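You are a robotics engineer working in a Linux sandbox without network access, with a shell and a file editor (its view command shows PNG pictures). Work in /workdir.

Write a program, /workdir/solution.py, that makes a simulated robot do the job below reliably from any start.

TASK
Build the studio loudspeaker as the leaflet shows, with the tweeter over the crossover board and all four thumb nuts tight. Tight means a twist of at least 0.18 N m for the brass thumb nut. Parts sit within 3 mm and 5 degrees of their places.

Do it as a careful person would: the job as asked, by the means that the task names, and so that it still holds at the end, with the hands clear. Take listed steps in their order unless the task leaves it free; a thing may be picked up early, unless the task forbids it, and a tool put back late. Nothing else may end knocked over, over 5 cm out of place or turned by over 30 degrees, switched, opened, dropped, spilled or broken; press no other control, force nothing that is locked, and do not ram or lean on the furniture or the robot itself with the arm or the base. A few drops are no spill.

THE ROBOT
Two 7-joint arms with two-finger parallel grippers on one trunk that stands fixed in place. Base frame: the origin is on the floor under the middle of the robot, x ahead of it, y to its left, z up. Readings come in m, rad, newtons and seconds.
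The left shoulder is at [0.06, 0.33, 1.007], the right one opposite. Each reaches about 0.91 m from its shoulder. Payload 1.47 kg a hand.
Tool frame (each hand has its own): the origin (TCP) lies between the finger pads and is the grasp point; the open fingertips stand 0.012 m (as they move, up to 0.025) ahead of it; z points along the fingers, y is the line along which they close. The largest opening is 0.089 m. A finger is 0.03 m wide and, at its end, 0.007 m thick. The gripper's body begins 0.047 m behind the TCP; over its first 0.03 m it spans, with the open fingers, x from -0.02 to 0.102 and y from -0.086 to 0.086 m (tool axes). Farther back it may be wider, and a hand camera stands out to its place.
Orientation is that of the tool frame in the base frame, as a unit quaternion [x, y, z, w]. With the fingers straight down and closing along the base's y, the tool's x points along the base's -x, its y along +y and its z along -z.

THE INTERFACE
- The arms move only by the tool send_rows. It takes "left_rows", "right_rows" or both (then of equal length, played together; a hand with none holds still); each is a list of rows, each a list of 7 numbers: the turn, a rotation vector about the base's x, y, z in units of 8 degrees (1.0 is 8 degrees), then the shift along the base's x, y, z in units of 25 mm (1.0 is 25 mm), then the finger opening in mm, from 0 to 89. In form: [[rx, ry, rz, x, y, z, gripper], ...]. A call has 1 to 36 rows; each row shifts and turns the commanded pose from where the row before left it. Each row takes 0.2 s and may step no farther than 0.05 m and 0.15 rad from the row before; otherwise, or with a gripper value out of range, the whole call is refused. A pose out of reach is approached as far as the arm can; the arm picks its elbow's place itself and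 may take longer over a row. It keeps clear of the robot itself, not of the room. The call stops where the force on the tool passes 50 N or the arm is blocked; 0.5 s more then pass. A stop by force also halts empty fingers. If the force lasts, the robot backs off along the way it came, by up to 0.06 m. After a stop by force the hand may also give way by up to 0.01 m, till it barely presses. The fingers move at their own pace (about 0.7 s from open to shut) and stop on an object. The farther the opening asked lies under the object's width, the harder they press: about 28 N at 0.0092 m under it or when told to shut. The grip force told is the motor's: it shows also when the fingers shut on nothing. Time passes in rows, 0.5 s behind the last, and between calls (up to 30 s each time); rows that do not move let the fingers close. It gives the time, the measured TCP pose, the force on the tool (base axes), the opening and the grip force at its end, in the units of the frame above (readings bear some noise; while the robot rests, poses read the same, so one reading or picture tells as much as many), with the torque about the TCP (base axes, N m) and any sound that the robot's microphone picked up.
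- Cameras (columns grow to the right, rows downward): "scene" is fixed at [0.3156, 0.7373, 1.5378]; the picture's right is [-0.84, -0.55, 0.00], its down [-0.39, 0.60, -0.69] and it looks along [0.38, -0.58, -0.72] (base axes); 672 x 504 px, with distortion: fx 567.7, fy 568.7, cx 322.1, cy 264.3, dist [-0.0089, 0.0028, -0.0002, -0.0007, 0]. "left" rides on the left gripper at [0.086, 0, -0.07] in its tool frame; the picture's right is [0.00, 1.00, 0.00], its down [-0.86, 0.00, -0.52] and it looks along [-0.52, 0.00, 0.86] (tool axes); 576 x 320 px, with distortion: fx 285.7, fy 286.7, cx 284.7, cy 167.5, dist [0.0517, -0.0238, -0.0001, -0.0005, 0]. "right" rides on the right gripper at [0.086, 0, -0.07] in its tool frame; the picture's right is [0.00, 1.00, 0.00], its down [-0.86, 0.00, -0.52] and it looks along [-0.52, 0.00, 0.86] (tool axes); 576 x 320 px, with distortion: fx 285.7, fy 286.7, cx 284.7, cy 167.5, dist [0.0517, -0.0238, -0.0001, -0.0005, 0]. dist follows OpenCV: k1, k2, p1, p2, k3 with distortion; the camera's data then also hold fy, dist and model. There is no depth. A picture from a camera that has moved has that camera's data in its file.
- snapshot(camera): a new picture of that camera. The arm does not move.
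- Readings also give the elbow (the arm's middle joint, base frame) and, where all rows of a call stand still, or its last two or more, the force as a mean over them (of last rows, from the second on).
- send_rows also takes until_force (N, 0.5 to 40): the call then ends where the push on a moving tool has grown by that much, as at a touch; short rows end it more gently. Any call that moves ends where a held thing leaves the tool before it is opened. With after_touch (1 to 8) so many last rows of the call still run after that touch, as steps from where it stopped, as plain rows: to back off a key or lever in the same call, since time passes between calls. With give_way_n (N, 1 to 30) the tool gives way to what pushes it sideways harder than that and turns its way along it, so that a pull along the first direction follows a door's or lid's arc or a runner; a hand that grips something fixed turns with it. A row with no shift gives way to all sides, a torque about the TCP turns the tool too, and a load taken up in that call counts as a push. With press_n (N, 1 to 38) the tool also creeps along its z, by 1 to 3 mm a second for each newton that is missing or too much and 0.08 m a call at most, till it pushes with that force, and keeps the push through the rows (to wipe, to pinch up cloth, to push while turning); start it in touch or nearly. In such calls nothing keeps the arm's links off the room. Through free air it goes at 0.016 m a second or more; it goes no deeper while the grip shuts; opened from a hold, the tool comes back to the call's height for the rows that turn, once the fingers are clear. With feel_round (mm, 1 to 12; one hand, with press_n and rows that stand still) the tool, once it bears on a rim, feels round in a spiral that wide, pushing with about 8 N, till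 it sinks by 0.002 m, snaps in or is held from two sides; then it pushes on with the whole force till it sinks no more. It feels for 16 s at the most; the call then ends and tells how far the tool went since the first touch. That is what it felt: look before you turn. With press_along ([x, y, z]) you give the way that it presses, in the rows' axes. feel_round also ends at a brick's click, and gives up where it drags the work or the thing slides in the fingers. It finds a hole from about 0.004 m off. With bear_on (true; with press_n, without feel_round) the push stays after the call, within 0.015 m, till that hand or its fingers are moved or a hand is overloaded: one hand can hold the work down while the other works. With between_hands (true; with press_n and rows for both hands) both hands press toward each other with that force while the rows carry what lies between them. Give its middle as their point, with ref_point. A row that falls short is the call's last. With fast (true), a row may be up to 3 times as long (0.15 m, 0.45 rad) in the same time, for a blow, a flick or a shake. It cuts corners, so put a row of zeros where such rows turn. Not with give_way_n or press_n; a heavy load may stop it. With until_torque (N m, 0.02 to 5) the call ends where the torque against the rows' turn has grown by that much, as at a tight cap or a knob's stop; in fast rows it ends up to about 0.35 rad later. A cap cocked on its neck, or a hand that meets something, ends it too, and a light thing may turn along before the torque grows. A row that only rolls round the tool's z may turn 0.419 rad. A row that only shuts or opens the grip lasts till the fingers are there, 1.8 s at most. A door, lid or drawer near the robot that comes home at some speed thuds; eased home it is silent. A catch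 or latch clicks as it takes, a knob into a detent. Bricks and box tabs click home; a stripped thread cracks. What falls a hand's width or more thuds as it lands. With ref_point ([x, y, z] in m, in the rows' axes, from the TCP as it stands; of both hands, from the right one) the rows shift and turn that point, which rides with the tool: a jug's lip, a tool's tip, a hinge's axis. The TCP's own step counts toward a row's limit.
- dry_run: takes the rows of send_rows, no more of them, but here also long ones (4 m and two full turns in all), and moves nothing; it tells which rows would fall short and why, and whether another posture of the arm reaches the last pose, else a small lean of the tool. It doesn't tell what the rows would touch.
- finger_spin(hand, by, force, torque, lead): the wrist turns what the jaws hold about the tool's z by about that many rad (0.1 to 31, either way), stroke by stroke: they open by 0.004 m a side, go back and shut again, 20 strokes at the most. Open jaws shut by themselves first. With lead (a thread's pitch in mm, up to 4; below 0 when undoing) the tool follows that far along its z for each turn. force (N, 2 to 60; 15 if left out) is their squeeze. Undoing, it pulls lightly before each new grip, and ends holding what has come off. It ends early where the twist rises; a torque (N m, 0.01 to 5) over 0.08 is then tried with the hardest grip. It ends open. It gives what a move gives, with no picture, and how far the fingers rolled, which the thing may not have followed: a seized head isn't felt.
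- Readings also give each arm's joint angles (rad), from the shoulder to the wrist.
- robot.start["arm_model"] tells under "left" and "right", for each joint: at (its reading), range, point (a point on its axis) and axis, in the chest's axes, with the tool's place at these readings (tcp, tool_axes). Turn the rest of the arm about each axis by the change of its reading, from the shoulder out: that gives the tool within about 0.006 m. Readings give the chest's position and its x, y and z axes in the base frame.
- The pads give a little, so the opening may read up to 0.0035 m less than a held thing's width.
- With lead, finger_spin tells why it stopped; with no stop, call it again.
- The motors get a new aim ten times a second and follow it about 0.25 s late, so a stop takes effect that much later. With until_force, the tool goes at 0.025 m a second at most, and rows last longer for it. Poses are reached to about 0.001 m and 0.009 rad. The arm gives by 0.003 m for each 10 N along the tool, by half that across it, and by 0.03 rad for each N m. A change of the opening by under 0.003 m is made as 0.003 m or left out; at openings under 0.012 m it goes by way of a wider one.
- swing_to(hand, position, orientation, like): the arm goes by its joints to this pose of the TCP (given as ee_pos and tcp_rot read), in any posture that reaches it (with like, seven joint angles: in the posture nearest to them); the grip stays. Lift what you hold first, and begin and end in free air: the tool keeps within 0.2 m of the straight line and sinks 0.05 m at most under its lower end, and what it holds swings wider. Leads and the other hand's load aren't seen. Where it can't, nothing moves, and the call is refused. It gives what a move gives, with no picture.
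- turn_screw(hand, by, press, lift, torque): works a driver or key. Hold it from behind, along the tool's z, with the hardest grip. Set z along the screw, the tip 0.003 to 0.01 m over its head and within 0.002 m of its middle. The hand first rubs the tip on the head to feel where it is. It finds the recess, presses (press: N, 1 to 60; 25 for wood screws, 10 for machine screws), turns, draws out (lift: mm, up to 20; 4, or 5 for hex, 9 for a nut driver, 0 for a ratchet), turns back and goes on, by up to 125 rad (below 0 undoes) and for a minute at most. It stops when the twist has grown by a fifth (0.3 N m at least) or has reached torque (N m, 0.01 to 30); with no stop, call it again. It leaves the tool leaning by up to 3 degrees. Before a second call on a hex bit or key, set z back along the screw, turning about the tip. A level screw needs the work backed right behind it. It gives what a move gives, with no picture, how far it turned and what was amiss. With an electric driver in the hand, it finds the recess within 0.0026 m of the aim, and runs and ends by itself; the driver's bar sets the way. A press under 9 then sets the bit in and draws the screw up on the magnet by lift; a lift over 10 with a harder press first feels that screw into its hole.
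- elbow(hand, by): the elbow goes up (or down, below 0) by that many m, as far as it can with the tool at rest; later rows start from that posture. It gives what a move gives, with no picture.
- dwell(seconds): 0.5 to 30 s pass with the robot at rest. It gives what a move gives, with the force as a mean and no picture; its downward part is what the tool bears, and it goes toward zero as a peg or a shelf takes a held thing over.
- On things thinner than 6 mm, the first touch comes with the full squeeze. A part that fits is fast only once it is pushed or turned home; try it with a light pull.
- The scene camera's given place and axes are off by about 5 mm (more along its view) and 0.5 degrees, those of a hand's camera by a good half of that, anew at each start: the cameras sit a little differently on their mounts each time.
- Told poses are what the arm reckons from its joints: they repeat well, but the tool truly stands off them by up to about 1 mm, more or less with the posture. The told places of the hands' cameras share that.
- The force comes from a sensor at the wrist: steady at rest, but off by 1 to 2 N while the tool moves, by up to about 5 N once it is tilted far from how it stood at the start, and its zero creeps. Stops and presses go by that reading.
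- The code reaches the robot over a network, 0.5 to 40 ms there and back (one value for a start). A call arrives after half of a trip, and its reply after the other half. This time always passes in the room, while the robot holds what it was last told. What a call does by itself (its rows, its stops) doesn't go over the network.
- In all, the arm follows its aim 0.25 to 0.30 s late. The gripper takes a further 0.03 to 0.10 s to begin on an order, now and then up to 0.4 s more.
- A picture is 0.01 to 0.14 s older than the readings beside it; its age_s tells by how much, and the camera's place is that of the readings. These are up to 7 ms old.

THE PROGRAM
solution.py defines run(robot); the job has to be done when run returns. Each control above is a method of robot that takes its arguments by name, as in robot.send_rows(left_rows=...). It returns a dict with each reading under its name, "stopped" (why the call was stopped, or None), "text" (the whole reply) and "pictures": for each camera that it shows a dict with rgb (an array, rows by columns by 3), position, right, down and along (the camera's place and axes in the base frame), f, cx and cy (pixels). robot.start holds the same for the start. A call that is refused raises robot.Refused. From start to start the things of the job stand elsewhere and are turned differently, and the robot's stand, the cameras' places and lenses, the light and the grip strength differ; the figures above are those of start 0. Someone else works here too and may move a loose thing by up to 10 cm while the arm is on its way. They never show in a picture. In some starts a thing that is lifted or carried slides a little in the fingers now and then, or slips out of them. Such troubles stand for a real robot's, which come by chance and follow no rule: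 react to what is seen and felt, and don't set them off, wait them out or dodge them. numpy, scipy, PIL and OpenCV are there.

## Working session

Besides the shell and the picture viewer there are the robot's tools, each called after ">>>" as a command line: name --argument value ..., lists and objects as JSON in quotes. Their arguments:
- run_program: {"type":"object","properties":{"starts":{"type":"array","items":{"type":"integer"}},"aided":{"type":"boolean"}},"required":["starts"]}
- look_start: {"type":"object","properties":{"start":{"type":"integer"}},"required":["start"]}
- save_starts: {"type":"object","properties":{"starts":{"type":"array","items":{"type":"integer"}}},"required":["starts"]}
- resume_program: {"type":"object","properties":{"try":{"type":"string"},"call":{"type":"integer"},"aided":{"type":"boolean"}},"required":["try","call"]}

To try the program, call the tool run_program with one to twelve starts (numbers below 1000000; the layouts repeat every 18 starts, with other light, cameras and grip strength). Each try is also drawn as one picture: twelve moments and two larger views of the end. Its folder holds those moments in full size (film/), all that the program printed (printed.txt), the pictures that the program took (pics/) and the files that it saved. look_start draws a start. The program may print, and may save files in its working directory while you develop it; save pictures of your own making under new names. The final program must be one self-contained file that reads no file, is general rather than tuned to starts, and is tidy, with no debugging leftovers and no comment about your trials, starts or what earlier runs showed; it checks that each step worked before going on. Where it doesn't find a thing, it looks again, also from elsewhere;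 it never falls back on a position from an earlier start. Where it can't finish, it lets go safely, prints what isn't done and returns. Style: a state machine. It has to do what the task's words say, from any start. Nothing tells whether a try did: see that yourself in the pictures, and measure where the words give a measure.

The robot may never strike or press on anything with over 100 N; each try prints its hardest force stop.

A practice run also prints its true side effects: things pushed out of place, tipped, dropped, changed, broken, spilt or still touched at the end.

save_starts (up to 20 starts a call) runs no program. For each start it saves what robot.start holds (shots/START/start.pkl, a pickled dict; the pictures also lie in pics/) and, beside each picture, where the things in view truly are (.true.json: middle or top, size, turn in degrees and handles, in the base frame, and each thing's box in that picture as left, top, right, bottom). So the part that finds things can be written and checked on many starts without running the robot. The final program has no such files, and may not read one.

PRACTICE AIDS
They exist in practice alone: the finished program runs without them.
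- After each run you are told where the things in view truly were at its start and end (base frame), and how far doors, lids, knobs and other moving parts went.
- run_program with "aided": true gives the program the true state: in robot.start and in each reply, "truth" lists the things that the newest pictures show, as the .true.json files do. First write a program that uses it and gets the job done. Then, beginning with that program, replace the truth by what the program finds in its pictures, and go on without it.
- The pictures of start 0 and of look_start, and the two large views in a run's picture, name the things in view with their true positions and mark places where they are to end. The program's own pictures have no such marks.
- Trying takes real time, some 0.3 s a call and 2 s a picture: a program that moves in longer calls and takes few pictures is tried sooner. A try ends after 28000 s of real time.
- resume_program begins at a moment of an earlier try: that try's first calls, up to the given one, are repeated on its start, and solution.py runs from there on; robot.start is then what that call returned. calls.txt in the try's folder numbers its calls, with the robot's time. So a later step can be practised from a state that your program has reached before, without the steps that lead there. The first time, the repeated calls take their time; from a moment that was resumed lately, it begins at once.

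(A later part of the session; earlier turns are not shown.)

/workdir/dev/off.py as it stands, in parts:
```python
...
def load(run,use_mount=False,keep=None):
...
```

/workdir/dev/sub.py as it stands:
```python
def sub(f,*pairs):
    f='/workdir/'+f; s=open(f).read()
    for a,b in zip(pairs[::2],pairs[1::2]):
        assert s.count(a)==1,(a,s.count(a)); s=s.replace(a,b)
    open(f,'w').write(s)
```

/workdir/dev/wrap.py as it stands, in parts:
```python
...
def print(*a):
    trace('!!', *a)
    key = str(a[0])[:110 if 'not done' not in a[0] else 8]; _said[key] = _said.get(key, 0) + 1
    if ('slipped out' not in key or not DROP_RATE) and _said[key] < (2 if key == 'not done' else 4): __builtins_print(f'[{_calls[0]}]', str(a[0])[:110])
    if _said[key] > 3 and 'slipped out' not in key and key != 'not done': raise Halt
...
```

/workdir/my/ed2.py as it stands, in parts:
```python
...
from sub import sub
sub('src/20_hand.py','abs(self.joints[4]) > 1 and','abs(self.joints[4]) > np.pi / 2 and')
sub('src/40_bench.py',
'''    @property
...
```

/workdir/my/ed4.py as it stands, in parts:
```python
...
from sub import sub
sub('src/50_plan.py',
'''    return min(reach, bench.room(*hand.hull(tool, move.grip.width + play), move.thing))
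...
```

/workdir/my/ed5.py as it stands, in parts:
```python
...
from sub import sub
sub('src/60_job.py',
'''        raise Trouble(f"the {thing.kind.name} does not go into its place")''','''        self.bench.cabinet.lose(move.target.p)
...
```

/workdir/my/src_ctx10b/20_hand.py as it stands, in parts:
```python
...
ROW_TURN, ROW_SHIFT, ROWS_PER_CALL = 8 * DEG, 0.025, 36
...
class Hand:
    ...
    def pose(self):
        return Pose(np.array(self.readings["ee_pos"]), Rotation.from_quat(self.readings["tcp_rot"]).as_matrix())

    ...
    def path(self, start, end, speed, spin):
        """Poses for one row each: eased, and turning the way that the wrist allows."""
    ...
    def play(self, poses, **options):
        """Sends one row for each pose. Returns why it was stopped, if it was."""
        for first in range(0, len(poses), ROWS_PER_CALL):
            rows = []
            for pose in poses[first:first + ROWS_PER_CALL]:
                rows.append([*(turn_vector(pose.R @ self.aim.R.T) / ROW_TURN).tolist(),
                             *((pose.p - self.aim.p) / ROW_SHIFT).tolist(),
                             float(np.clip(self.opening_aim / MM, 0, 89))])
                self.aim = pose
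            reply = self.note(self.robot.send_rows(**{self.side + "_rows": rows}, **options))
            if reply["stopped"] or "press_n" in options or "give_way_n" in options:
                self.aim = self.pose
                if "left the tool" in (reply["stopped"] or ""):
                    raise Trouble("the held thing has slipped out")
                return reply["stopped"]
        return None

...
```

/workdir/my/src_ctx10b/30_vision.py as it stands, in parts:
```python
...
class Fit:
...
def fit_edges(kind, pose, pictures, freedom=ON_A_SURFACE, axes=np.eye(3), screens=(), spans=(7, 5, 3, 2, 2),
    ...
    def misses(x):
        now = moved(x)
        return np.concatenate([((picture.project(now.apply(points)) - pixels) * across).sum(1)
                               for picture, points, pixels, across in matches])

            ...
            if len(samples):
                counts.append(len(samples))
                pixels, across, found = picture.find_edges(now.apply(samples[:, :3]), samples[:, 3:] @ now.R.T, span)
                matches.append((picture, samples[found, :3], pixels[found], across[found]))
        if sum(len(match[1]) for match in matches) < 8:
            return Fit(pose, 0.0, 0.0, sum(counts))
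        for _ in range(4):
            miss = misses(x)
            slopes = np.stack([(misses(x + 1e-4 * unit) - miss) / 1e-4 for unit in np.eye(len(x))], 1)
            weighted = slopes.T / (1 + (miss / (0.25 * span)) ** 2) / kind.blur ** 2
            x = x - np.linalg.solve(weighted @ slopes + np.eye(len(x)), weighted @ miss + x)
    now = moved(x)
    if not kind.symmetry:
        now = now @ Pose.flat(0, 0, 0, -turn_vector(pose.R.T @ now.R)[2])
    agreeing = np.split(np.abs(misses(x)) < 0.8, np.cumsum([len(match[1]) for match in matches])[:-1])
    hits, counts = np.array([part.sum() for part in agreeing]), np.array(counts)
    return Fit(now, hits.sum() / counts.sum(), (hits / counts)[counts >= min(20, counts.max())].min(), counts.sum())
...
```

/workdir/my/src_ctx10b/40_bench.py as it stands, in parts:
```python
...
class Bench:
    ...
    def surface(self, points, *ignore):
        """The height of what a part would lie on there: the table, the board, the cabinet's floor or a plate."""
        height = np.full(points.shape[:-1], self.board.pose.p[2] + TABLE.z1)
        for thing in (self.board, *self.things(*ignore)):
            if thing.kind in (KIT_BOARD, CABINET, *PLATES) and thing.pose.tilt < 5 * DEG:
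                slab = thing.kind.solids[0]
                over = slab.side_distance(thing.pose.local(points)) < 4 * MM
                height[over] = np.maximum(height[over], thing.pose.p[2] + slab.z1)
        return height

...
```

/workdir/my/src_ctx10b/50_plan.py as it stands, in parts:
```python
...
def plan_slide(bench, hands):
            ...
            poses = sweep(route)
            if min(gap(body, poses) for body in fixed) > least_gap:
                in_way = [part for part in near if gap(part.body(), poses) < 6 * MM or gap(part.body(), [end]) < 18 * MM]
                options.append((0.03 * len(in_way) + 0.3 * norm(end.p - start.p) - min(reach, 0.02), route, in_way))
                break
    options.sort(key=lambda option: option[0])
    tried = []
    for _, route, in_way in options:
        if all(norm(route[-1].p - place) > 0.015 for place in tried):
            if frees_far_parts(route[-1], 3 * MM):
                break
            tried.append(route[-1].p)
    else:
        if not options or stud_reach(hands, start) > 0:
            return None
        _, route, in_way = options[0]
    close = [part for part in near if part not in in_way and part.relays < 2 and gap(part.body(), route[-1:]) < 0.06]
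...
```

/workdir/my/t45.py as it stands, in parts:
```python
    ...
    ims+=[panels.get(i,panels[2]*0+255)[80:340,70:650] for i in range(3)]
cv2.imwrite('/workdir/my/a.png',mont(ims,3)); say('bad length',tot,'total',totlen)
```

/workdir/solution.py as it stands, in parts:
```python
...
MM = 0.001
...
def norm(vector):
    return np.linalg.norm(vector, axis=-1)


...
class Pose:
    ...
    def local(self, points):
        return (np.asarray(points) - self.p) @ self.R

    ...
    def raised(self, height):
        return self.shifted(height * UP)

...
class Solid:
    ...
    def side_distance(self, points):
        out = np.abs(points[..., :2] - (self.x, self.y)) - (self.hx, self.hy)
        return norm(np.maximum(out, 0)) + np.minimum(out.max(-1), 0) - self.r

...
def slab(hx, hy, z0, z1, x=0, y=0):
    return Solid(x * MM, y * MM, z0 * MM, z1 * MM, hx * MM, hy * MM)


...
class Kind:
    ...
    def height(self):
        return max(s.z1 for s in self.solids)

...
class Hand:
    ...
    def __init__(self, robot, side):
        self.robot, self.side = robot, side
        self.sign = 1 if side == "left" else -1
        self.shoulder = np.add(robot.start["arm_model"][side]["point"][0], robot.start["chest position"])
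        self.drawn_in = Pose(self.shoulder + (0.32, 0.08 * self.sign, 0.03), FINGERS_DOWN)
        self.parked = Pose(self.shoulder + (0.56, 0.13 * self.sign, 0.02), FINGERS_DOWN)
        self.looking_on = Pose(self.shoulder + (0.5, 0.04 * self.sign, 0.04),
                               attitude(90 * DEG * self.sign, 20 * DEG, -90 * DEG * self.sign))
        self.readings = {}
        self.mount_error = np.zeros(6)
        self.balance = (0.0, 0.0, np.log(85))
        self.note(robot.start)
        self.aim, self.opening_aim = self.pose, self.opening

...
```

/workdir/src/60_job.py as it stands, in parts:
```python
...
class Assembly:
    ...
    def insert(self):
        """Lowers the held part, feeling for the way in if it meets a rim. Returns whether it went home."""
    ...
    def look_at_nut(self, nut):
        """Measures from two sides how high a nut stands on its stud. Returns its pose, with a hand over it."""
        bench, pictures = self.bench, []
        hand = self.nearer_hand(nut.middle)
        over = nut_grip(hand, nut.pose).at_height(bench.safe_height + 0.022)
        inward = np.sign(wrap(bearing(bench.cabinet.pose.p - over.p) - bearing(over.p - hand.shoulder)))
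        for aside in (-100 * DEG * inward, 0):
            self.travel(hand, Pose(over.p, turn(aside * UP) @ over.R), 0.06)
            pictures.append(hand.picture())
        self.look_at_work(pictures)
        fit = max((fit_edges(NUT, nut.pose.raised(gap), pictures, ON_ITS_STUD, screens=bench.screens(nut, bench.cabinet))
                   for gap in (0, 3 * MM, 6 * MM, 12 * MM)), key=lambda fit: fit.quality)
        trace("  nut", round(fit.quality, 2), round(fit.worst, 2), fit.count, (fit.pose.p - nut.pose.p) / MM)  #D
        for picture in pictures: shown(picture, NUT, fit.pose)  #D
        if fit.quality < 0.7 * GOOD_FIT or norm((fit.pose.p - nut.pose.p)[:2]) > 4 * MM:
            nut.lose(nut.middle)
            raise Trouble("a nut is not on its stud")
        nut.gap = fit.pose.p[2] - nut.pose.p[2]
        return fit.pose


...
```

```bash
cd /workdir && python3 - <<'E'
import sys; sys.path.insert(0,'dev')
from sub import sub
sub('src/30_vision.py','misses(x + 1e-4 * unit) - miss) / 1e-4 for unit in','misses(x + 1e-4 * axis) - miss) / 1e-4 for axis in')
sub('src/50_plan.py','norm(route[-1].p - place) > 0.015 for place in tried','norm(route[-1].p - spot) > 0.015 for spot in tried')
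sub('src/20_hand.py','for first in range(0, len(poses), ROWS_PER_CALL):','for index in range(0, len(poses), ROWS_PER_CALL):','poses[first:first + ROWS_PER_CALL]','poses[index:index + ROWS_PER_CALL]')
sub('src/40_bench.py','''                slab = thing.kind.solids[0]
                over = slab.side_distance(thing.pose.local(points)) < 4 * MM
                height[over] = np.maximum(height[over], thing.pose.p[2] + slab.z1)''','''                base = thing.kind.solids[0]
                over = base.side_distance(thing.pose.local(points)) < 4 * MM
                height[over] = np.maximum(height[over], thing.pose.p[2] + base.z1)''')
sub('src/60_job.py','nut.pose.raised(gap), pictures','nut.pose.raised(rise), pictures','for gap in (0, 3 * MM, 6 * MM, 12 * MM))','for rise in (0, 3 * MM, 6 * MM, 12 * MM))')
E
python3 build.py final && python3 my/lint.py | grep -v shown; diff my/final_043.py solution.py | grep '^>' | tail -12; OMP_NUM_THREADS=1 timeout 60 python3 -c "import solution; print('ok')"; cp solution.py my/final_051.py; cp -r src my/src_ctx10c
```

```text
unused top run
>         for index in range(0, len(poses), ROWS_PER_CALL):
>             for pose in poses[index:index + ROWS_PER_CALL]:
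>             slopes = np.stack([(misses(x + 1e-4 * axis) - miss) / 1e-4 for axis in np.eye(len(x))], 1)
>                 base = thing.kind.solids[0]
>                 over = base.side_distance(thing.pose.local(points)) < 4 * MM
>                 height[over] = np.maximum(height[over], thing.pose.p[2] + base.z1)
>         if all(norm(route[-1].p - spot) > 0.015 for spot in tried):
>             except Exception as trouble:     # whatever went wrong, the hand is freed and the bench looked at again
>         if suspected and bench.cabinet not in bench.missing and self.steps < MOST_STEPS:
>             raise Trouble(f"the cabinet did not slide all the way ({stopped})")
>         fit = max((fit_edges(NUT, nut.pose.raised(rise), pictures, ON_ITS_STUD, screens=bench.screens(nut, bench.cabinet))
>                    for rise in (0, 3 * MM, 6 * MM, 12 * MM)), key=lambda fit: fit.quality)
ok
```

>>> run_program --starts '[135,136,137,138,139,140,141,142,143,144,145,146]'

```text
start 135: the program ran to its end; ended at 1986 s after 693 calls; force stops 0; side effects: none; picture: runs/051_start135/film.png
truly, at the start (base frame, m): crossover board middle [0.55, 0.186, 0.769], turned 57.0 degrees; damping block middle [0.536, -0.21, 0.767], turned -149.0 degrees; baffle board middle [0.735, 0.245, 0.774], turned -90.0 degrees; woofer middle [0.571, 0.4, 0.784], turned 121.0 degrees; tweeter middle [0.52, -0.368, 0.769], turned 81.0 degrees; bass port tube middle [0.509, -0.048, 0.78], turned 145.0 degrees; loudspeaker face plate middle [0.735, -0.305, 0.772], turned -90.0 degrees; brass thumb nut middle [0.506, 0.012, 0.761], turned -139.0 degrees; brass thumb nut middle [0.592, -0.301, 0.761], turned -39.0 degrees; brass thumb nut middle [0.516, 0.282,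 0.761], turned -111.0 degrees; brass thumb nut middle [0.6, 0.01, 0.761], turned 33.0 degrees; loudspeaker kit board middle [0.655, -0.03, 0.754], turned -90.0 degrees
truly, at the end (base frame, m): baffle board middle [0.627, -0.055, 0.844], turned -90.0 degrees; woofer middle [0.628, -0.017, 0.842], turned 76.0 degrees; tweeter middle [0.65, -0.111, 0.847], turned 95.0 degrees; bass port tube middle [0.594, -0.11, 0.836], turned 144.0 degrees; loudspeaker face plate middle [0.628, -0.056, 0.857], turned -91.0 degrees; brass thumb nut middle [0.683, -0.152, 0.87], turned 125.0 degrees; brass thumb nut middle [0.573, 0.041, 0.87], turned -46.0 degrees; brass thumb nut middle [0.571, -0.151, 0.87], turned 166.0 degrees; brass thumb nut middle [0.685, 0.04, 0.87], turned 138.0 degrees; loudspeaker cabinet middle [0.628, -0.056, 0.814], turned -90.0 degrees; blue patch lead middle [0.805, 0.589, 0.743]
fit: the held thing has slipped out

start 136: the program ran to its end; ended at 2200 s after 779 calls; force stops 0; side effects: none; picture: runs/051_start136/film.png
truly, at the start (base frame, m): crossover board middle [0.546, 0.111, 0.769], turned 76.0 degrees; damping block middle [0.614, -0.362, 0.767], turned -176.0 degrees; baffle board middle [0.735, 0.195, 0.774], turned -90.0 degrees; woofer middle [0.589, 0.333, 0.784], turned 83.0 degrees; tweeter middle [0.522, -0.354, 0.769], turned -6.0 degrees; bass port tube middle [0.488, 0.3, 0.78], turned 61.0 degrees; loudspeaker face plate middle [0.735, -0.355, 0.772], turned -90.0 degrees; brass thumb nut middle [0.56, -0.217, 0.761], turned -163.0 degrees; brass thumb nut middle [0.527, -0.085, 0.761], turned -62.0 degrees; brass thumb nut middle [0.549, -0.136, 0.761], turned 165.0 degrees; brass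 thumb nut middle [0.826, -0.102, 0.761], turned -108.0 degrees; loudspeaker kit board middle [0.655, -0.08, 0.754], turned -90.0 degrees; loudspeaker cabinet middle [0.717, -0.08, 0.814], turned -90.0 degrees
truly, at the end (base frame, m): baffle board middle [0.612, -0.131, 0.844], turned -90.0 degrees; woofer middle [0.612, -0.093, 0.842], turned 52.0 degrees; tweeter middle [0.635, -0.187, 0.847], turned 14.0 degrees; bass port tube middle [0.58, -0.187, 0.836], turned 76.0 degrees; loudspeaker face plate middle [0.612, -0.13, 0.857], turned -90.0 degrees; brass thumb nut middle [0.668, -0.227, 0.87], turned 155.0 degrees; brass thumb nut middle [0.556, -0.034, 0.87], turned -81.0 degrees; brass thumb nut middle [0.668, -0.035, 0.87], turned 45.0 degrees; brass thumb nut middle [0.556, -0.226, 0.87], turned -127.0 degrees; loudspeaker cabinet middle [0.612, -0.131, 0.814], turned -90.0 degrees; blue patch lead middle [0.805, 0.539, 0.743]; loudspeaker kit board middle [0.655, -0.08, 0.754], turned -90.0 degrees
fit: the held thing has slipped out
check: the face plate does not seem to sit in its place

start 137: the program ran to its end; ended at 1956 s after 690 calls; force stops 0; side effects: none; picture: runs/051_start137/film.png
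truly, at the start (base frame, m): crossover board middle [0.578, 0.242, 0.769], turned 60.0 degrees; damping block middle [0.525, -0.198, 0.767], turned -136.0 degrees; baffle board middle [0.735, 0.295, 0.774], turned -90.0 degrees; woofer middle [0.57, 0.429, 0.784], turned -124.0 degrees; tweeter middle [0.609, -0.348, 0.769], turned -90.0 degrees; bass port tube middle [0.599, 0.107, 0.78], turned -105.0 degrees; loudspeaker face plate middle [0.735, -0.255, 0.772], turned -90.0 degrees; brass thumb nut middle [0.509, 0.154, 0.761], turned 64.0 degrees; brass thumb nut middle [0.509, 0.09, 0.761], turned -53.0 degrees; brass thumb nut middle [0.595, -0.113, 0.761], turned -84.0 degrees; brass thumb nut middle [0.559, -0.009, 0.761], turned 85.0 degrees
truly, at the end (base frame, m): baffle board middle [0.637, 0.005, 0.844], turned -90.0 degrees; woofer middle [0.637, 0.043, 0.842], turned -162.0 degrees; tweeter middle [0.66, -0.051, 0.847], turned -60.0 degrees; bass port tube middle [0.603, -0.05, 0.836], turned -118.0 degrees; loudspeaker face plate middle [0.637, 0.006, 0.857], turned -90.0 degrees; brass thumb nut middle [0.692, 0.102, 0.87], turned -50.0 degrees; brass thumb nut middle [0.581, -0.09, 0.87], turned -174.0 degrees; brass thumb nut middle [0.693, -0.09, 0.87], turned -105.0 degrees; brass thumb nut middle [0.58, 0.102, 0.87], turned -172.0 degrees
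fit: the held thing has slipped out

start 138: the program ran to its end; ended at 1906 s after 657 calls; force stops 0; side effects: none; picture: runs/051_start138/film.png
truly, at the start (base frame, m): crossover board middle [0.537, 0.238, 0.769], turned 92.0 degrees; damping block middle [0.531, -0.197, 0.767], turned -58.0 degrees; baffle board middle [0.735, 0.295, 0.774], turned -90.0 degrees; woofer middle [0.578, 0.459, 0.784], turned 86.0 degrees; tweeter middle [0.583, -0.331, 0.769], turned 57.0 degrees; bass port tube middle [0.606, 0.033, 0.78], turned -10.0 degrees; loudspeaker face plate middle [0.735, -0.255, 0.772], turned -90.0 degrees; brass thumb nut middle [0.493, 0.07, 0.761], turned -17.0 degrees; brass thumb nut middle [0.487, -0.093, 0.761], turned -6.0 degrees; brass thumb nut middle [0.598, -0.047, 0.761], turned -148.0 degrees; brass thumb nut middle [0.564, -0.108, 0.761], turned 159.0 degrees; loudspeaker kit board middle [0.655, 0.02, 0.754], turned -90.0 degrees; loudspeaker cabinet middle [0.717, 0.02, 0.814], turned -90.0 degrees
truly, at the end (base frame, m): baffle board middle [0.637, 0.007, 0.844], turned -90.0 degrees; woofer middle [0.637, 0.044, 0.842], turned 41.0 degrees; tweeter middle [0.66, -0.049, 0.847], turned 88.0 degrees; bass port tube middle [0.605, -0.049, 0.836], turned 9.0 degrees; loudspeaker face plate middle [0.637, 0.007, 0.857], turned -90.0 degrees; brass thumb nut middle [0.581, 0.103, 0.87], turned -66.0 degrees; brass thumb nut middle [0.693, 0.103, 0.87], turned -92.0 degrees; brass thumb nut middle [0.581, -0.089, 0.87], turned 92.0 degrees; brass thumb nut middle [0.693, -0.089, 0.87], turned 74.0 degrees

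start 139: the program ran to its end; ended at 1851 s after 645 calls; force stops 0; side effects: none; picture: runs/051_start139/film.png
truly, at the start (base frame, m): crossover board middle [0.593, 0.307, 0.769], turned 79.0 degrees; damping block middle [0.535, -0.133, 0.767], turned 45.0 degrees; baffle board middle [0.735, 0.395, 0.774], turned -90.0 degrees; woofer middle [0.565, 0.46, 0.784], turned -90.0 degrees; tweeter middle [0.605, -0.29, 0.769], turned -160.0 degrees; bass port tube middle [0.542, 0.058, 0.78], turned -118.0 degrees; loudspeaker face plate middle [0.735, -0.155, 0.772], turned -90.0 degrees; brass thumb nut middle [0.592, 0.126, 0.761], turned -106.0 degrees; brass thumb nut middle [0.481, 0.26, 0.761], turned -156.0 degrees; brass thumb nut middle [0.626, -0.14, 0.761], turned 53.0 degrees; brass thumb nut middle [0.516, 0.204, 0.761], turned -38.0 degrees; loudspeaker kit board middle [0.655, 0.12, 0.754], turned -90.0 degrees; loudspeaker cabinet middle [0.717, 0.12, 0.814], turned -90.0 degrees
truly, at the end (base frame, m): baffle board middle [0.605, 0.075, 0.844], turned -90.0 degrees; woofer middle [0.605, 0.113, 0.842], turned -119.0 degrees; tweeter middle [0.628, 0.019, 0.847], turned -130.0 degrees; bass port tube middle [0.572, 0.019, 0.836], turned -133.0 degrees; loudspeaker face plate middle [0.605, 0.074, 0.857], turned -90.0 degrees; brass thumb nut middle [0.661, -0.021, 0.87], turned -126.0 degrees; brass thumb nut middle [0.549, 0.171, 0.87], turned 160.0 degrees; brass thumb nut middle [0.549, -0.021, 0.87], turned 67.0 degrees; brass thumb nut middle [0.661, 0.171, 0.87], turned -146.0 degrees; loudspeaker cabinet middle [0.605, 0.075, 0.814], turned -90.0 degrees; loudspeaker kit board middle [0.655, 0.12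, 0.754], turned -90.0 degrees; effects pedal box middle [0.637, -0.67, 0.764], turned -94.0 degrees

start 140: the program ran to its end; ended at 1830 s after 644 calls; force stops 0; side effects: none; picture: runs/051_start140/film.png
truly, at the start (base frame, m): crossover board middle [0.563, 0.17, 0.769], turned -90.0 degrees; damping block middle [0.581, -0.254, 0.767], turned 58.0 degrees; baffle board middle [0.735, 0.245, 0.774], turned -90.0 degrees; woofer middle [0.565, 0.31, 0.784], turned -90.0 degrees; tweeter middle [0.6, -0.402, 0.769], turned 19.0 degrees; bass port tube middle [0.517, 0.103, 0.78], turned 93.0 degrees; loudspeaker face plate middle [0.735, -0.305, 0.772], turned -90.0 degrees; brass thumb nut middle [0.636, 0.171, 0.761], turned 87.0 degrees; brass thumb nut middle [0.515, -0.079, 0.761], turned -22.0 degrees; brass thumb nut middle [0.531, -0.139, 0.761], turned 125.0 degrees; brass thumb nut middle [0.61, 0.09, 0.761], turned 69.0 degrees; loudspeaker kit board middle [0.655, -0.03, 0.754], turned -90.0 degrees; loudspeaker cabinet middle [0.717, -0.03, 0.814], turned -90.0 degrees
truly, at the end (base frame, m): baffle board middle [0.619, -0.047, 0.844], turned -90.0 degrees; woofer middle [0.62, -0.009, 0.842], turned -120.0 degrees; tweeter middle [0.642, -0.102, 0.847], turned 48.0 degrees; bass port tube middle [0.586, -0.102, 0.836], turned 48.0 degrees; loudspeaker face plate middle [0.619, -0.047, 0.857], turned -90.0 degrees; brass thumb nut middle [0.675, 0.049, 0.87], turned -30.0 degrees; brass thumb nut middle [0.563, -0.143, 0.87], turned -37.0 degrees; brass thumb nut middle [0.563, 0.049, 0.87], turned 99.0 degrees; brass thumb nut middle [0.675, -0.143, 0.87], turned -81.0 degrees; loudspeaker cabinet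 middle [0.619, -0.047, 0.814], turned -90.0 degrees; blue patch lead middle [0.805, 0.589, 0.743]

start 141: the program ran to its end; ended at 1914 s after 681 calls; force stops 0; side effects: none; picture: runs/051_start141/film.png
truly, at the start (base frame, m): crossover board middle [0.58, 0.24, 0.769], turned -102.0 degrees; damping block middle [0.56, -0.18, 0.767], turned -90.0 degrees; baffle board middle [0.735, 0.295, 0.774], turned -90.0 degrees; woofer middle [0.565, 0.36, 0.784], turned -90.0 degrees; tweeter middle [0.609, -0.288, 0.769], turned -127.0 degrees; bass port tube middle [0.588, 0.069, 0.78], turned -4.0 degrees; loudspeaker face plate middle [0.735, -0.255, 0.772], turned -90.0 degrees; brass thumb nut middle [0.536, -0.238, 0.761], turned 108.0 degrees; brass thumb nut middle [0.535, 0.035, 0.761], turned 116.0 degrees; brass thumb nut middle [0.501, 0.246, 0.761], turned 170.0 degrees; brass thumb nut middle [0.571, -0.118, 0.761], turned 161.0 degrees; loudspeaker kit board middle [0.655, 0.02, 0.754], turned -90.0 degrees; loudspeaker cabinet middle [0.717, 0.02, 0.814], turned -90.0 degrees
truly, at the end (base frame, m): baffle board middle [0.635, -0.004, 0.844], turned -89.0 degrees; woofer middle [0.635, 0.034, 0.842], turned -119.0 degrees; tweeter middle [0.659, -0.059, 0.847], turned -95.0 degrees; bass port tube middle [0.603, -0.06, 0.836], turned -32.0 degrees; loudspeaker face plate middle [0.636, -0.003, 0.857], turned -89.0 degrees; brass thumb nut middle [0.693, -0.099, 0.87], turned 60.0 degrees; brass thumb nut middle [0.578, 0.092, 0.87], turned -27.0 degrees; brass thumb nut middle [0.69, 0.093, 0.87], turned 61.0 degrees; brass thumb nut middle [0.581, -0.1, 0.87], turned -114.0 degrees

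start 142: the program ran to its end; ended at 2032 s after 738 calls; force stops 0; side effects: none; picture: runs/051_start142/film.png
truly, at the start (base frame, m): crossover board middle [0.521, 0.215, 0.769], turned 65.0 degrees; damping block middle [0.583, -0.408, 0.767], turned 96.0 degrees; baffle board middle [0.735, 0.295, 0.774], turned -90.0 degrees; woofer middle [0.531, 0.454, 0.784], turned 172.0 degrees; tweeter middle [0.594, -0.297, 0.769], turned 127.0 degrees; bass port tube middle [0.6, 0.116, 0.78], turned -144.0 degrees; loudspeaker face plate middle [0.735, -0.255, 0.772], turned -90.0 degrees; brass thumb nut middle [0.576, -0.103, 0.761], turned 12.0 degrees; brass thumb nut middle [0.481, -0.13, 0.761], turned -79.0 degrees; brass thumb nut middle [0.825, -0.073, 0.761], turned -67.0 degrees; brass thumb nut middle [0.502, 0.027, 0.761], turned -171.0 degrees; loudspeaker kit board middle [0.655, 0.02, 0.754], turned -90.0 degrees; loudspeaker cabinet middle [0.717, 0.02, 0.814], turned -90.0 degrees
truly, at the end (base frame, m): baffle board middle [0.637, -0.001, 0.844], turned -90.0 degrees; woofer middle [0.637, 0.037, 0.842], turned 127.0 degrees; tweeter middle [0.66, -0.057, 0.847], turned 158.0 degrees; bass port tube middle [0.604, -0.057, 0.836], turned -136.0 degrees; loudspeaker face plate middle [0.637, -0.001, 0.857], turned -90.0 degrees; brass thumb nut middle [0.694, -0.097, 0.87], turned 4.0 degrees; brass thumb nut middle [0.693, 0.095, 0.87], turned -168.0 degrees; brass thumb nut middle [0.581, 0.095, 0.87], turned -1.0 degrees; brass thumb nut middle [0.582, -0.097, 0.87], turned 79.0 degrees

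start 143: the program ran to its end; ended at 1871 s after 647 calls; force stops 0; side effects: none; picture: runs/051_start143/film.png
truly, at the start (base frame, m): crossover board middle [0.576, 0.249, 0.769], turned 158.0 degrees; damping block middle [0.515, 0.129, 0.767], turned -177.0 degrees; baffle board middle [0.735, 0.345, 0.774], turned -90.0 degrees; woofer middle [0.553, 0.49, 0.784], turned -5.0 degrees; tweeter middle [0.594, -0.288, 0.769], turned -135.0 degrees; bass port tube middle [0.601, 0.371, 0.78], turned 91.0 degrees; loudspeaker face plate middle [0.735, -0.205, 0.772], turned -90.0 degrees; brass thumb nut middle [0.815, 0.062, 0.761], turned 179.0 degrees; brass thumb nut middle [0.62, -0.172, 0.761], turned 24.0 degrees; brass thumb nut middle [0.579, 0.13, 0.761], turned -170.0 degrees; brass thumb nut middle [0.502, -0.265, 0.761], turned 75.0 degrees; loudspeaker kit board middle [0.655, 0.07, 0.754], turned -90.0 degrees; loudspeaker cabinet middle [0.717, 0.07, 0.814], turned -90.0 degrees
truly, at the end (base frame, m): baffle board middle [0.629, 0.025, 0.844], turned -90.0 degrees; woofer middle [0.629, 0.063, 0.842], turned -50.0 degrees; tweeter middle [0.652, -0.031, 0.847], turned -105.0 degrees; bass port tube middle [0.596, -0.031, 0.836], turned 61.0 degrees; loudspeaker face plate middle [0.629, 0.025, 0.857], turned -90.0 degrees; brass thumb nut middle [0.574, -0.072, 0.87], turned -158.0 degrees; brass thumb nut middle [0.686, -0.072, 0.87], turned 10.0 degrees; brass thumb nut middle [0.685, 0.12, 0.87], turned 104.0 degrees; brass thumb nut middle [0.573, 0.12, 0.87], turned 71.0 degrees; loudspeaker kit board middle [0.655, 0.07, 0.754], turned -90.0 degrees; loudspeaker cabinet middle [0.629, 0.024, 0.814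], turned -90.0 degrees
set_down: the held thing has slipped out

start 144: the program ran to its end; ended at 1735 s after 585 calls; force stops 0; side effects: none; picture: runs/051_start144/film.png
truly, at the start (base frame, m): crossover board middle [0.584, 0.353, 0.769], turned 79.0 degrees; damping block middle [0.535, -0.014, 0.767], turned 3.0 degrees; baffle board middle [0.735, 0.395, 0.774], turned -90.0 degrees; woofer middle [0.565, 0.46, 0.784], turned -90.0 degrees; tweeter middle [0.522, -0.198, 0.769], turned 51.0 degrees; bass port tube middle [0.501, 0.1, 0.78], turned -31.0 degrees; loudspeaker face plate middle [0.735, -0.155, 0.772], turned -90.0 degrees; brass thumb nut middle [0.639, -0.154, 0.761], turned 0.0 degrees; brass thumb nut middle [0.598, -0.135, 0.761], turned -88.0 degrees; brass thumb nut middle [0.481, 0.194, 0.761], turned 178.0 degrees; brass thumb nut middle [0.546, -0.105, 0.761], turned 139.0 degrees; loudspeaker kit board middle [0.655, 0.12, 0.754], turned -90.0 degrees; loudspeaker cabinet middle [0.717, 0.12, 0.814], turned -90.0 degrees
truly, at the end (base frame, m): baffle board middle [0.619, 0.074, 0.844], turned -90.0 degrees; woofer middle [0.619, 0.113, 0.842], turned -120.0 degrees; tweeter middle [0.642, 0.018, 0.847], turned 66.0 degrees; bass port tube middle [0.587, 0.018, 0.836], turned -166.0 degrees; loudspeaker face plate middle [0.619, 0.074, 0.857], turned -90.0 degrees; brass thumb nut middle [0.675, -0.022, 0.87], turned -12.0 degrees; brass thumb nut middle [0.563, -0.022, 0.87], turned -74.0 degrees; brass thumb nut middle [0.675, 0.17, 0.87], turned 54.0 degrees; brass thumb nut middle [0.563, 0.17, 0.87], turned -177.0 degrees; loudspeaker cabinet middle [0.619, 0.074, 0.814], turned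 -90.0 degrees; loudspeaker kit board middle [0.655, 0.12, 0.754], turned -90.0 degrees

start 145: the program ran to its end; ended at 1881 s after 679 calls; force stops 0; side effects: none; picture: runs/051_start145/film.png
truly, at the start (base frame, m): crossover board middle [0.563, 0.32, 0.769], turned -90.0 degrees; damping block middle [0.55, -0.114, 0.767], turned 35.0 degrees; baffle board middle [0.735, 0.395, 0.774], turned -90.0 degrees; woofer middle [0.578, 0.558, 0.784], turned 56.0 degrees; tweeter middle [0.521, -0.256, 0.769], turned 6.0 degrees; bass port tube middle [0.559, 0.13, 0.78], turned 169.0 degrees; loudspeaker face plate middle [0.735, -0.155, 0.772], turned -90.0 degrees; brass thumb nut middle [0.53, 0.181, 0.761], turned -176.0 degrees; brass thumb nut middle [0.535, 0.064, 0.761], turned -94.0 degrees; brass thumb nut middle [0.564, -0.011, 0.761], turned 148.0 degrees; brass thumb nut middle [0.595, -0.29, 0.761], turned -57.0 degrees
truly, at the end (base frame, m): baffle board middle [0.596, 0.108, 0.844], turned -90.0 degrees; woofer middle [0.596, 0.145, 0.842], turned 11.0 degrees; tweeter middle [0.619, 0.052, 0.847], turned 27.0 degrees; bass port tube middle [0.563, 0.053, 0.836], turned 154.0 degrees; loudspeaker face plate middle [0.595, 0.107, 0.857], turned -90.0 degrees; brass thumb nut middle [0.54, 0.203, 0.87], turned 176.0 degrees; brass thumb nut middle [0.54, 0.011, 0.87], turned -154.0 degrees; brass thumb nut middle [0.652, 0.203, 0.87], turned 57.0 degrees; brass thumb nut middle [0.652, 0.011, 0.87], turned -45.0 degrees; loudspeaker cabinet middle [0.596, 0.107, 0.814], turned -90.0 degrees; loudspeaker kit board middle [0.655, 0.12, 0.754], turned -90.0 degrees

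start 146: the program ran to its end; ended at 2206 s after 767 calls; force stops 0; side effects: none; picture: runs/051_start146/film.png
truly, at the start (base frame, m): crossover board middle [0.583, -0.094, 0.769], turned 168.0 degrees; damping block middle [0.587, -0.244, 0.767], turned -63.0 degrees; baffle board middle [0.735, 0.245, 0.774], turned -90.0 degrees; woofer middle [0.527, 0.392, 0.784], turned -106.0 degrees; tweeter middle [0.579, -0.451, 0.769], turned -84.0 degrees; bass port tube middle [0.488, -0.051, 0.78], turned -11.0 degrees; loudspeaker face plate middle [0.735, -0.305, 0.772], turned -90.0 degrees; brass thumb nut middle [0.542, 0.025, 0.761], turned -63.0 degrees; brass thumb nut middle [0.483, -0.235, 0.761], turned -159.0 degrees; brass thumb nut middle [0.762, -0.17, 0.761], turned 91.0 degrees; brass thumb nut middle [0.492, -0.191, 0.761], turned 8.0 degrees; loudspeaker kit board middle [0.655, -0.03, 0.754], turned -90.0 degrees; loudspeaker cabinet middle [0.717, -0.03, 0.814], turned -90.0 degrees
truly, at the end (base frame, m): baffle board middle [0.573, -0.049, 0.844], turned -91.0 degrees; woofer middle [0.574, -0.011, 0.842], turned -130.0 degrees; tweeter middle [0.596, -0.105, 0.847], turned -44.0 degrees; bass port tube middle [0.54, -0.105, 0.836], turned -22.0 degrees; loudspeaker face plate middle [0.574, -0.049, 0.857], turned -91.0 degrees; brass thumb nut middle [0.519, 0.048, 0.87], turned -33.0 degrees; brass thumb nut middle [0.628, -0.146, 0.87], turned 146.0 degrees; brass thumb nut middle [0.517, -0.144, 0.87], turned 113.0 degrees; brass thumb nut middle [0.631, 0.046, 0.87], turned -131.0 degrees; loudspeaker cabinet middle [0.574, -0.049, 0.814], turned -91.0 degrees; blue patch lead middle [0.805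, 0.589, 0.743]
set_down: the held thing has slipped out
fit: the held thing has slipped out
take: the held thing has slipped out
```

```bash
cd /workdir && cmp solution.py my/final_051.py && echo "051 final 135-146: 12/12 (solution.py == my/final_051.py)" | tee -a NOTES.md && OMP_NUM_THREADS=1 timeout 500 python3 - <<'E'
import glob,json,cv2,numpy as np
END={135:(.628,-.056),136:(.612,-.131),137:(.637,.005),138:(.637,.007),139:(.605,.075),140:(.619,-.047),141:(.635,-.004),142:(.637,-.001),143:(.629,.025),144:(.619,.074),145:(.596,.107),146:(.574,-.049)}
tiles=[]
for s,(x,y) in END.items():
    best=None
    for f in sorted(glob.glob(f'runs/051_start{s}/pics/*_[lr]*.png')):
        j=json.load(open(f[:-4]+'.json')); j=j.get('camera',j) if isinstance(j.get('camera'),dict) else j
        P=np.array(j['position']); R=np.array([j['right'],j['down'],j['along']])
        gx,gy=np.meshgrid(np.linspace(.075,-.075,180),np.linspace(.115,-.115,276),indexing='ij')
        pts=np.dstack([x+gx,y+gy,np.full(gx.shape,.775)]); l=(pts-P)@R.T
        if (l[...,2]<.05).any(): continue
        u=(j['f']*l[...,0]/l[...,2]+j['cx']).astype('f4'); v=(j['f']*l[...,1]/l[...,2]+j['cy']).astype('f4')
        t=cv2.remap(cv2.imread(f),u,v,cv2.INTER_LINEAR).astype(float)
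        near=np.hypot(P[0]-x,P[1]-y)<.075
        g=((t[...,1]>2.0*t[...,2]+4)&(t[...,1]>1.15*t[...,0]))[30:150,150:262].sum()
        sc=g*near*((t.sum(-1)>0).mean()**3)
        if not best or sc>best[0]: best=(sc,t,f)
    t=(255*(best[1]/255)**.7).astype('u1'); t=cv2.resize(t,None,fx=1.25,fy=1.25); cv2.putText(t,str(s),(4,16),0,.55,(255,255,255),2); tiles.append(t)
cv2.imwrite('my/a.png',np.vstack([np.hstack(tiles[i:i+4]) for i in (0,4,8)]))
E
```

```text
051 final 135-146: 12/12 (solution.py == my/final_051.py)
```

View /workdir/my/a.png

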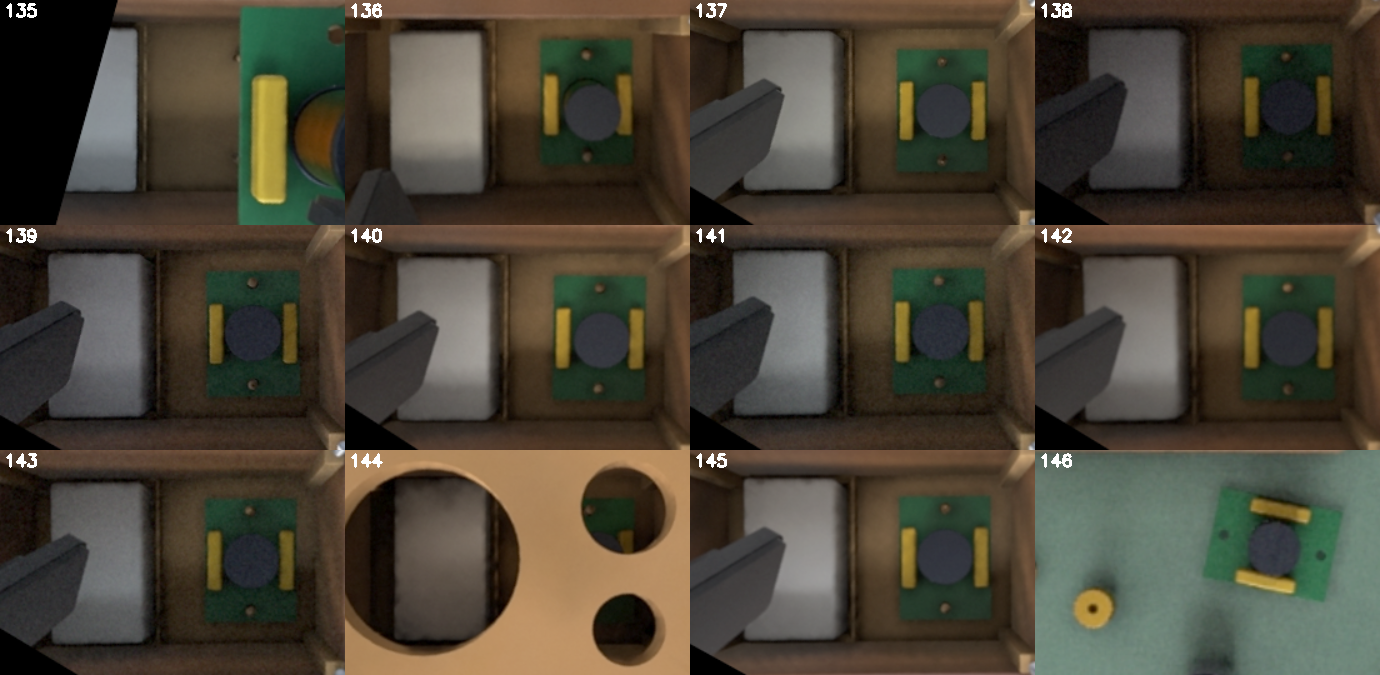

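View /workdir/runs/051_start146/film.png

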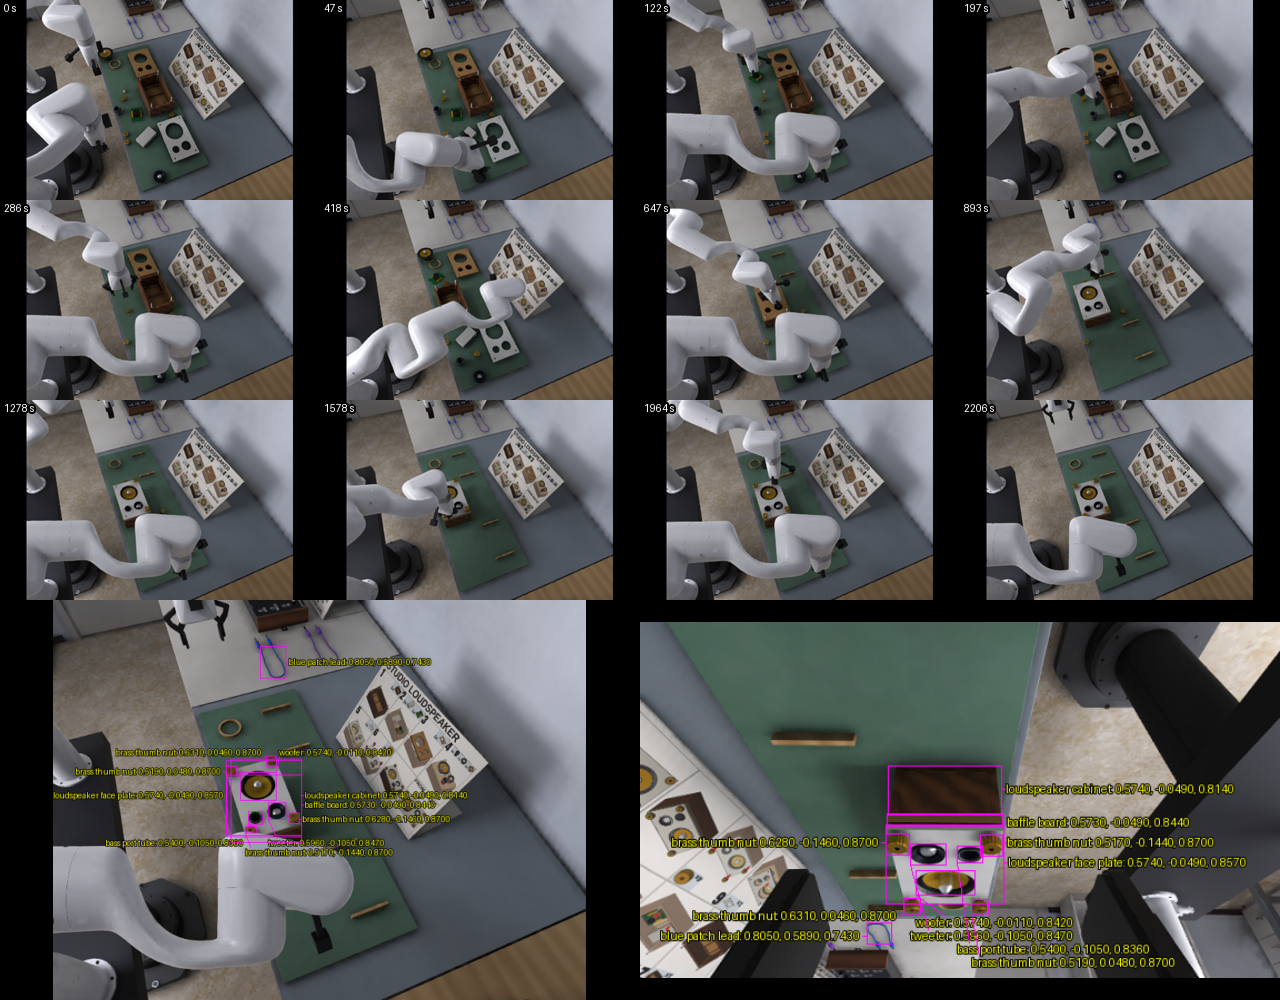

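```bash
cd /workdir && OMP_NUM_THREADS=1 timeout 500 python3 - <<'E'
import glob,json,cv2,numpy as np
END={135:(.628,-.056),146:(.574,-.049)}
rows=[]
for s,(x,y) in END.items():
    c=[]
    for f in sorted(glob.glob(f'runs/051_start{s}/pics/*_[lr]*.png')):
        j=json.load(open(f[:-4]+'.json')); j=j.get('camera',j) if isinstance(j.get('camera'),dict) else j
        P=np.array(j['position']); R=np.array([j['right'],j['down'],j['along']])
        gx,gy=np.meshgrid(np.linspace(.075,-.075,180),np.linspace(.115,-.115,276),indexing='ij')
        pts=np.dstack([x+gx,y+gy,np.full(gx.shape,.775)]); l=(pts-P)@R.T
        if (l[...,2]<.05).any(): continue
        u=(j['f']*l[...,0]/l[...,2]+j['cx']).astype('f4'); v=(j['f']*l[...,1]/l[...,2]+j['cy']).astype('f4')
        t=cv2.remap(cv2.imread(f),u,v,cv2.INTER_LINEAR).astype(float)
        g=((t[...,1]>2.0*t[...,2]+4)&(t[...,1]>1.15*t[...,0]))[30:150,150:262].sum()
        if g>500 and np.hypot(P[0]-x,P[1]-y)<.11: c.append((t,f))
    tiles=[]
    for t,f in (c[:1]*4+c)[-4:]:
        t=(255*(t/255)**.7).astype('u1'); t=cv2.resize(t,None,fx=1.25,fy=1.25); cv2.putText(t,f'{s} {f[-14:-4]}',(4,16),0,.5,(255,255,255),2); tiles.append(t)
    rows.append(np.hstack(tiles))
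cv2.imwrite('my/a.png',np.vstack(rows))
E
cat runs/051_*/printed.txt | sort | uniq -c; grep -c finger_spin runs/051_*/calls.txt | sed 's/.*start//; s/.calls.txt//' | tr '\n' ' '
```

```text
      1 check: the face plate does not seem to sit in its place
      4 fit: the held thing has slipped out
      2 set_down: the held thing has slipped out
      1 take: the held thing has slipped out
135:20 136:20 137:20 138:20 139:20 140:20 141:20 142:20 143:20 144:20 145:20 146:20 
```

View /workdir/my/a.png

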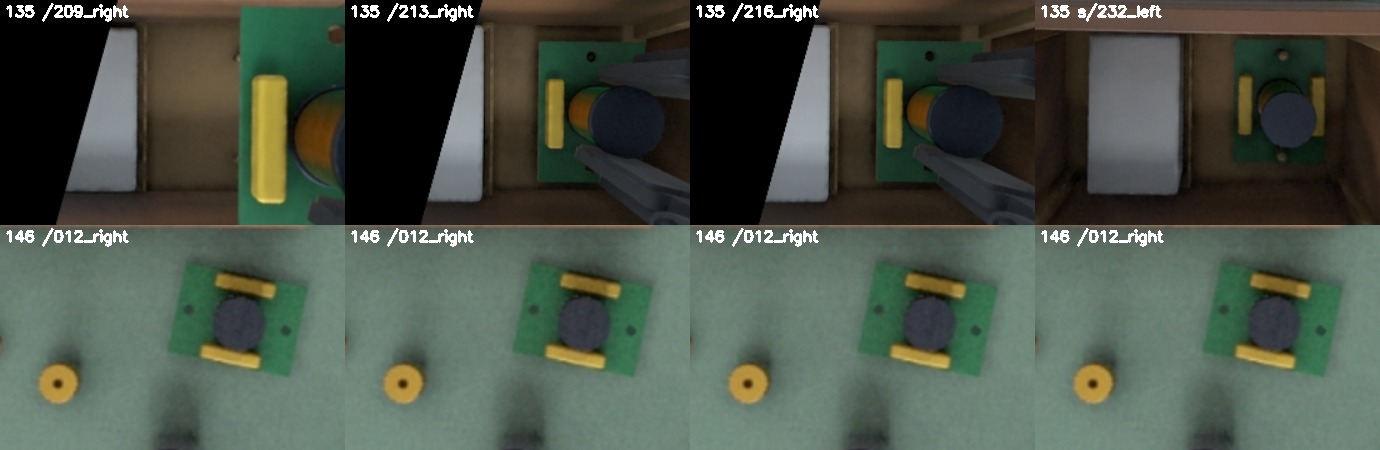

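```bash
cd /workdir && OMP_NUM_THREADS=1 timeout 300 python3 - <<'E'
import glob,json,cv2,numpy as np
F=[]
for f in sorted(glob.glob('runs/051_start146/pics/*_[lr]*.png')):
    n=int(f.split('/')[-1][:3]); j=json.load(open(f[:-4]+'.json')); j=j.get('camera',j) if isinstance(j.get('camera'),dict) else j
    P=np.array(j['position']); a=np.array(j['along']); hit=P+a*(.8-P[2])/a[2]
    if 230<n<400 and np.hypot(hit[0]-.574,hit[1]+.08)<.1: F.append(f)
print([f.split('/')[-1][:3] for f in F])
T=[]
for f in F[:20]:
    t=cv2.resize((255*(cv2.imread(f)/255)**.7).astype('u1'),(360,200)); cv2.putText(t,f.split('/')[-1][:3],(4,16),0,.5,(255,255,255),2); T.append(t)
T+=[0*T[0]]*(-len(T)%4)
cv2.imwrite('my/a.png',np.vstack([np.hstack(T[i:i+4]) for i in range(0,len(T),4)]))
E
```

```text
['239', '245', '252', '254', '257', '270', '279', '286', '288', '291', '293', '319', '334', '341', '349', '351', '353', '370', '380', '382', '396', '399']
```

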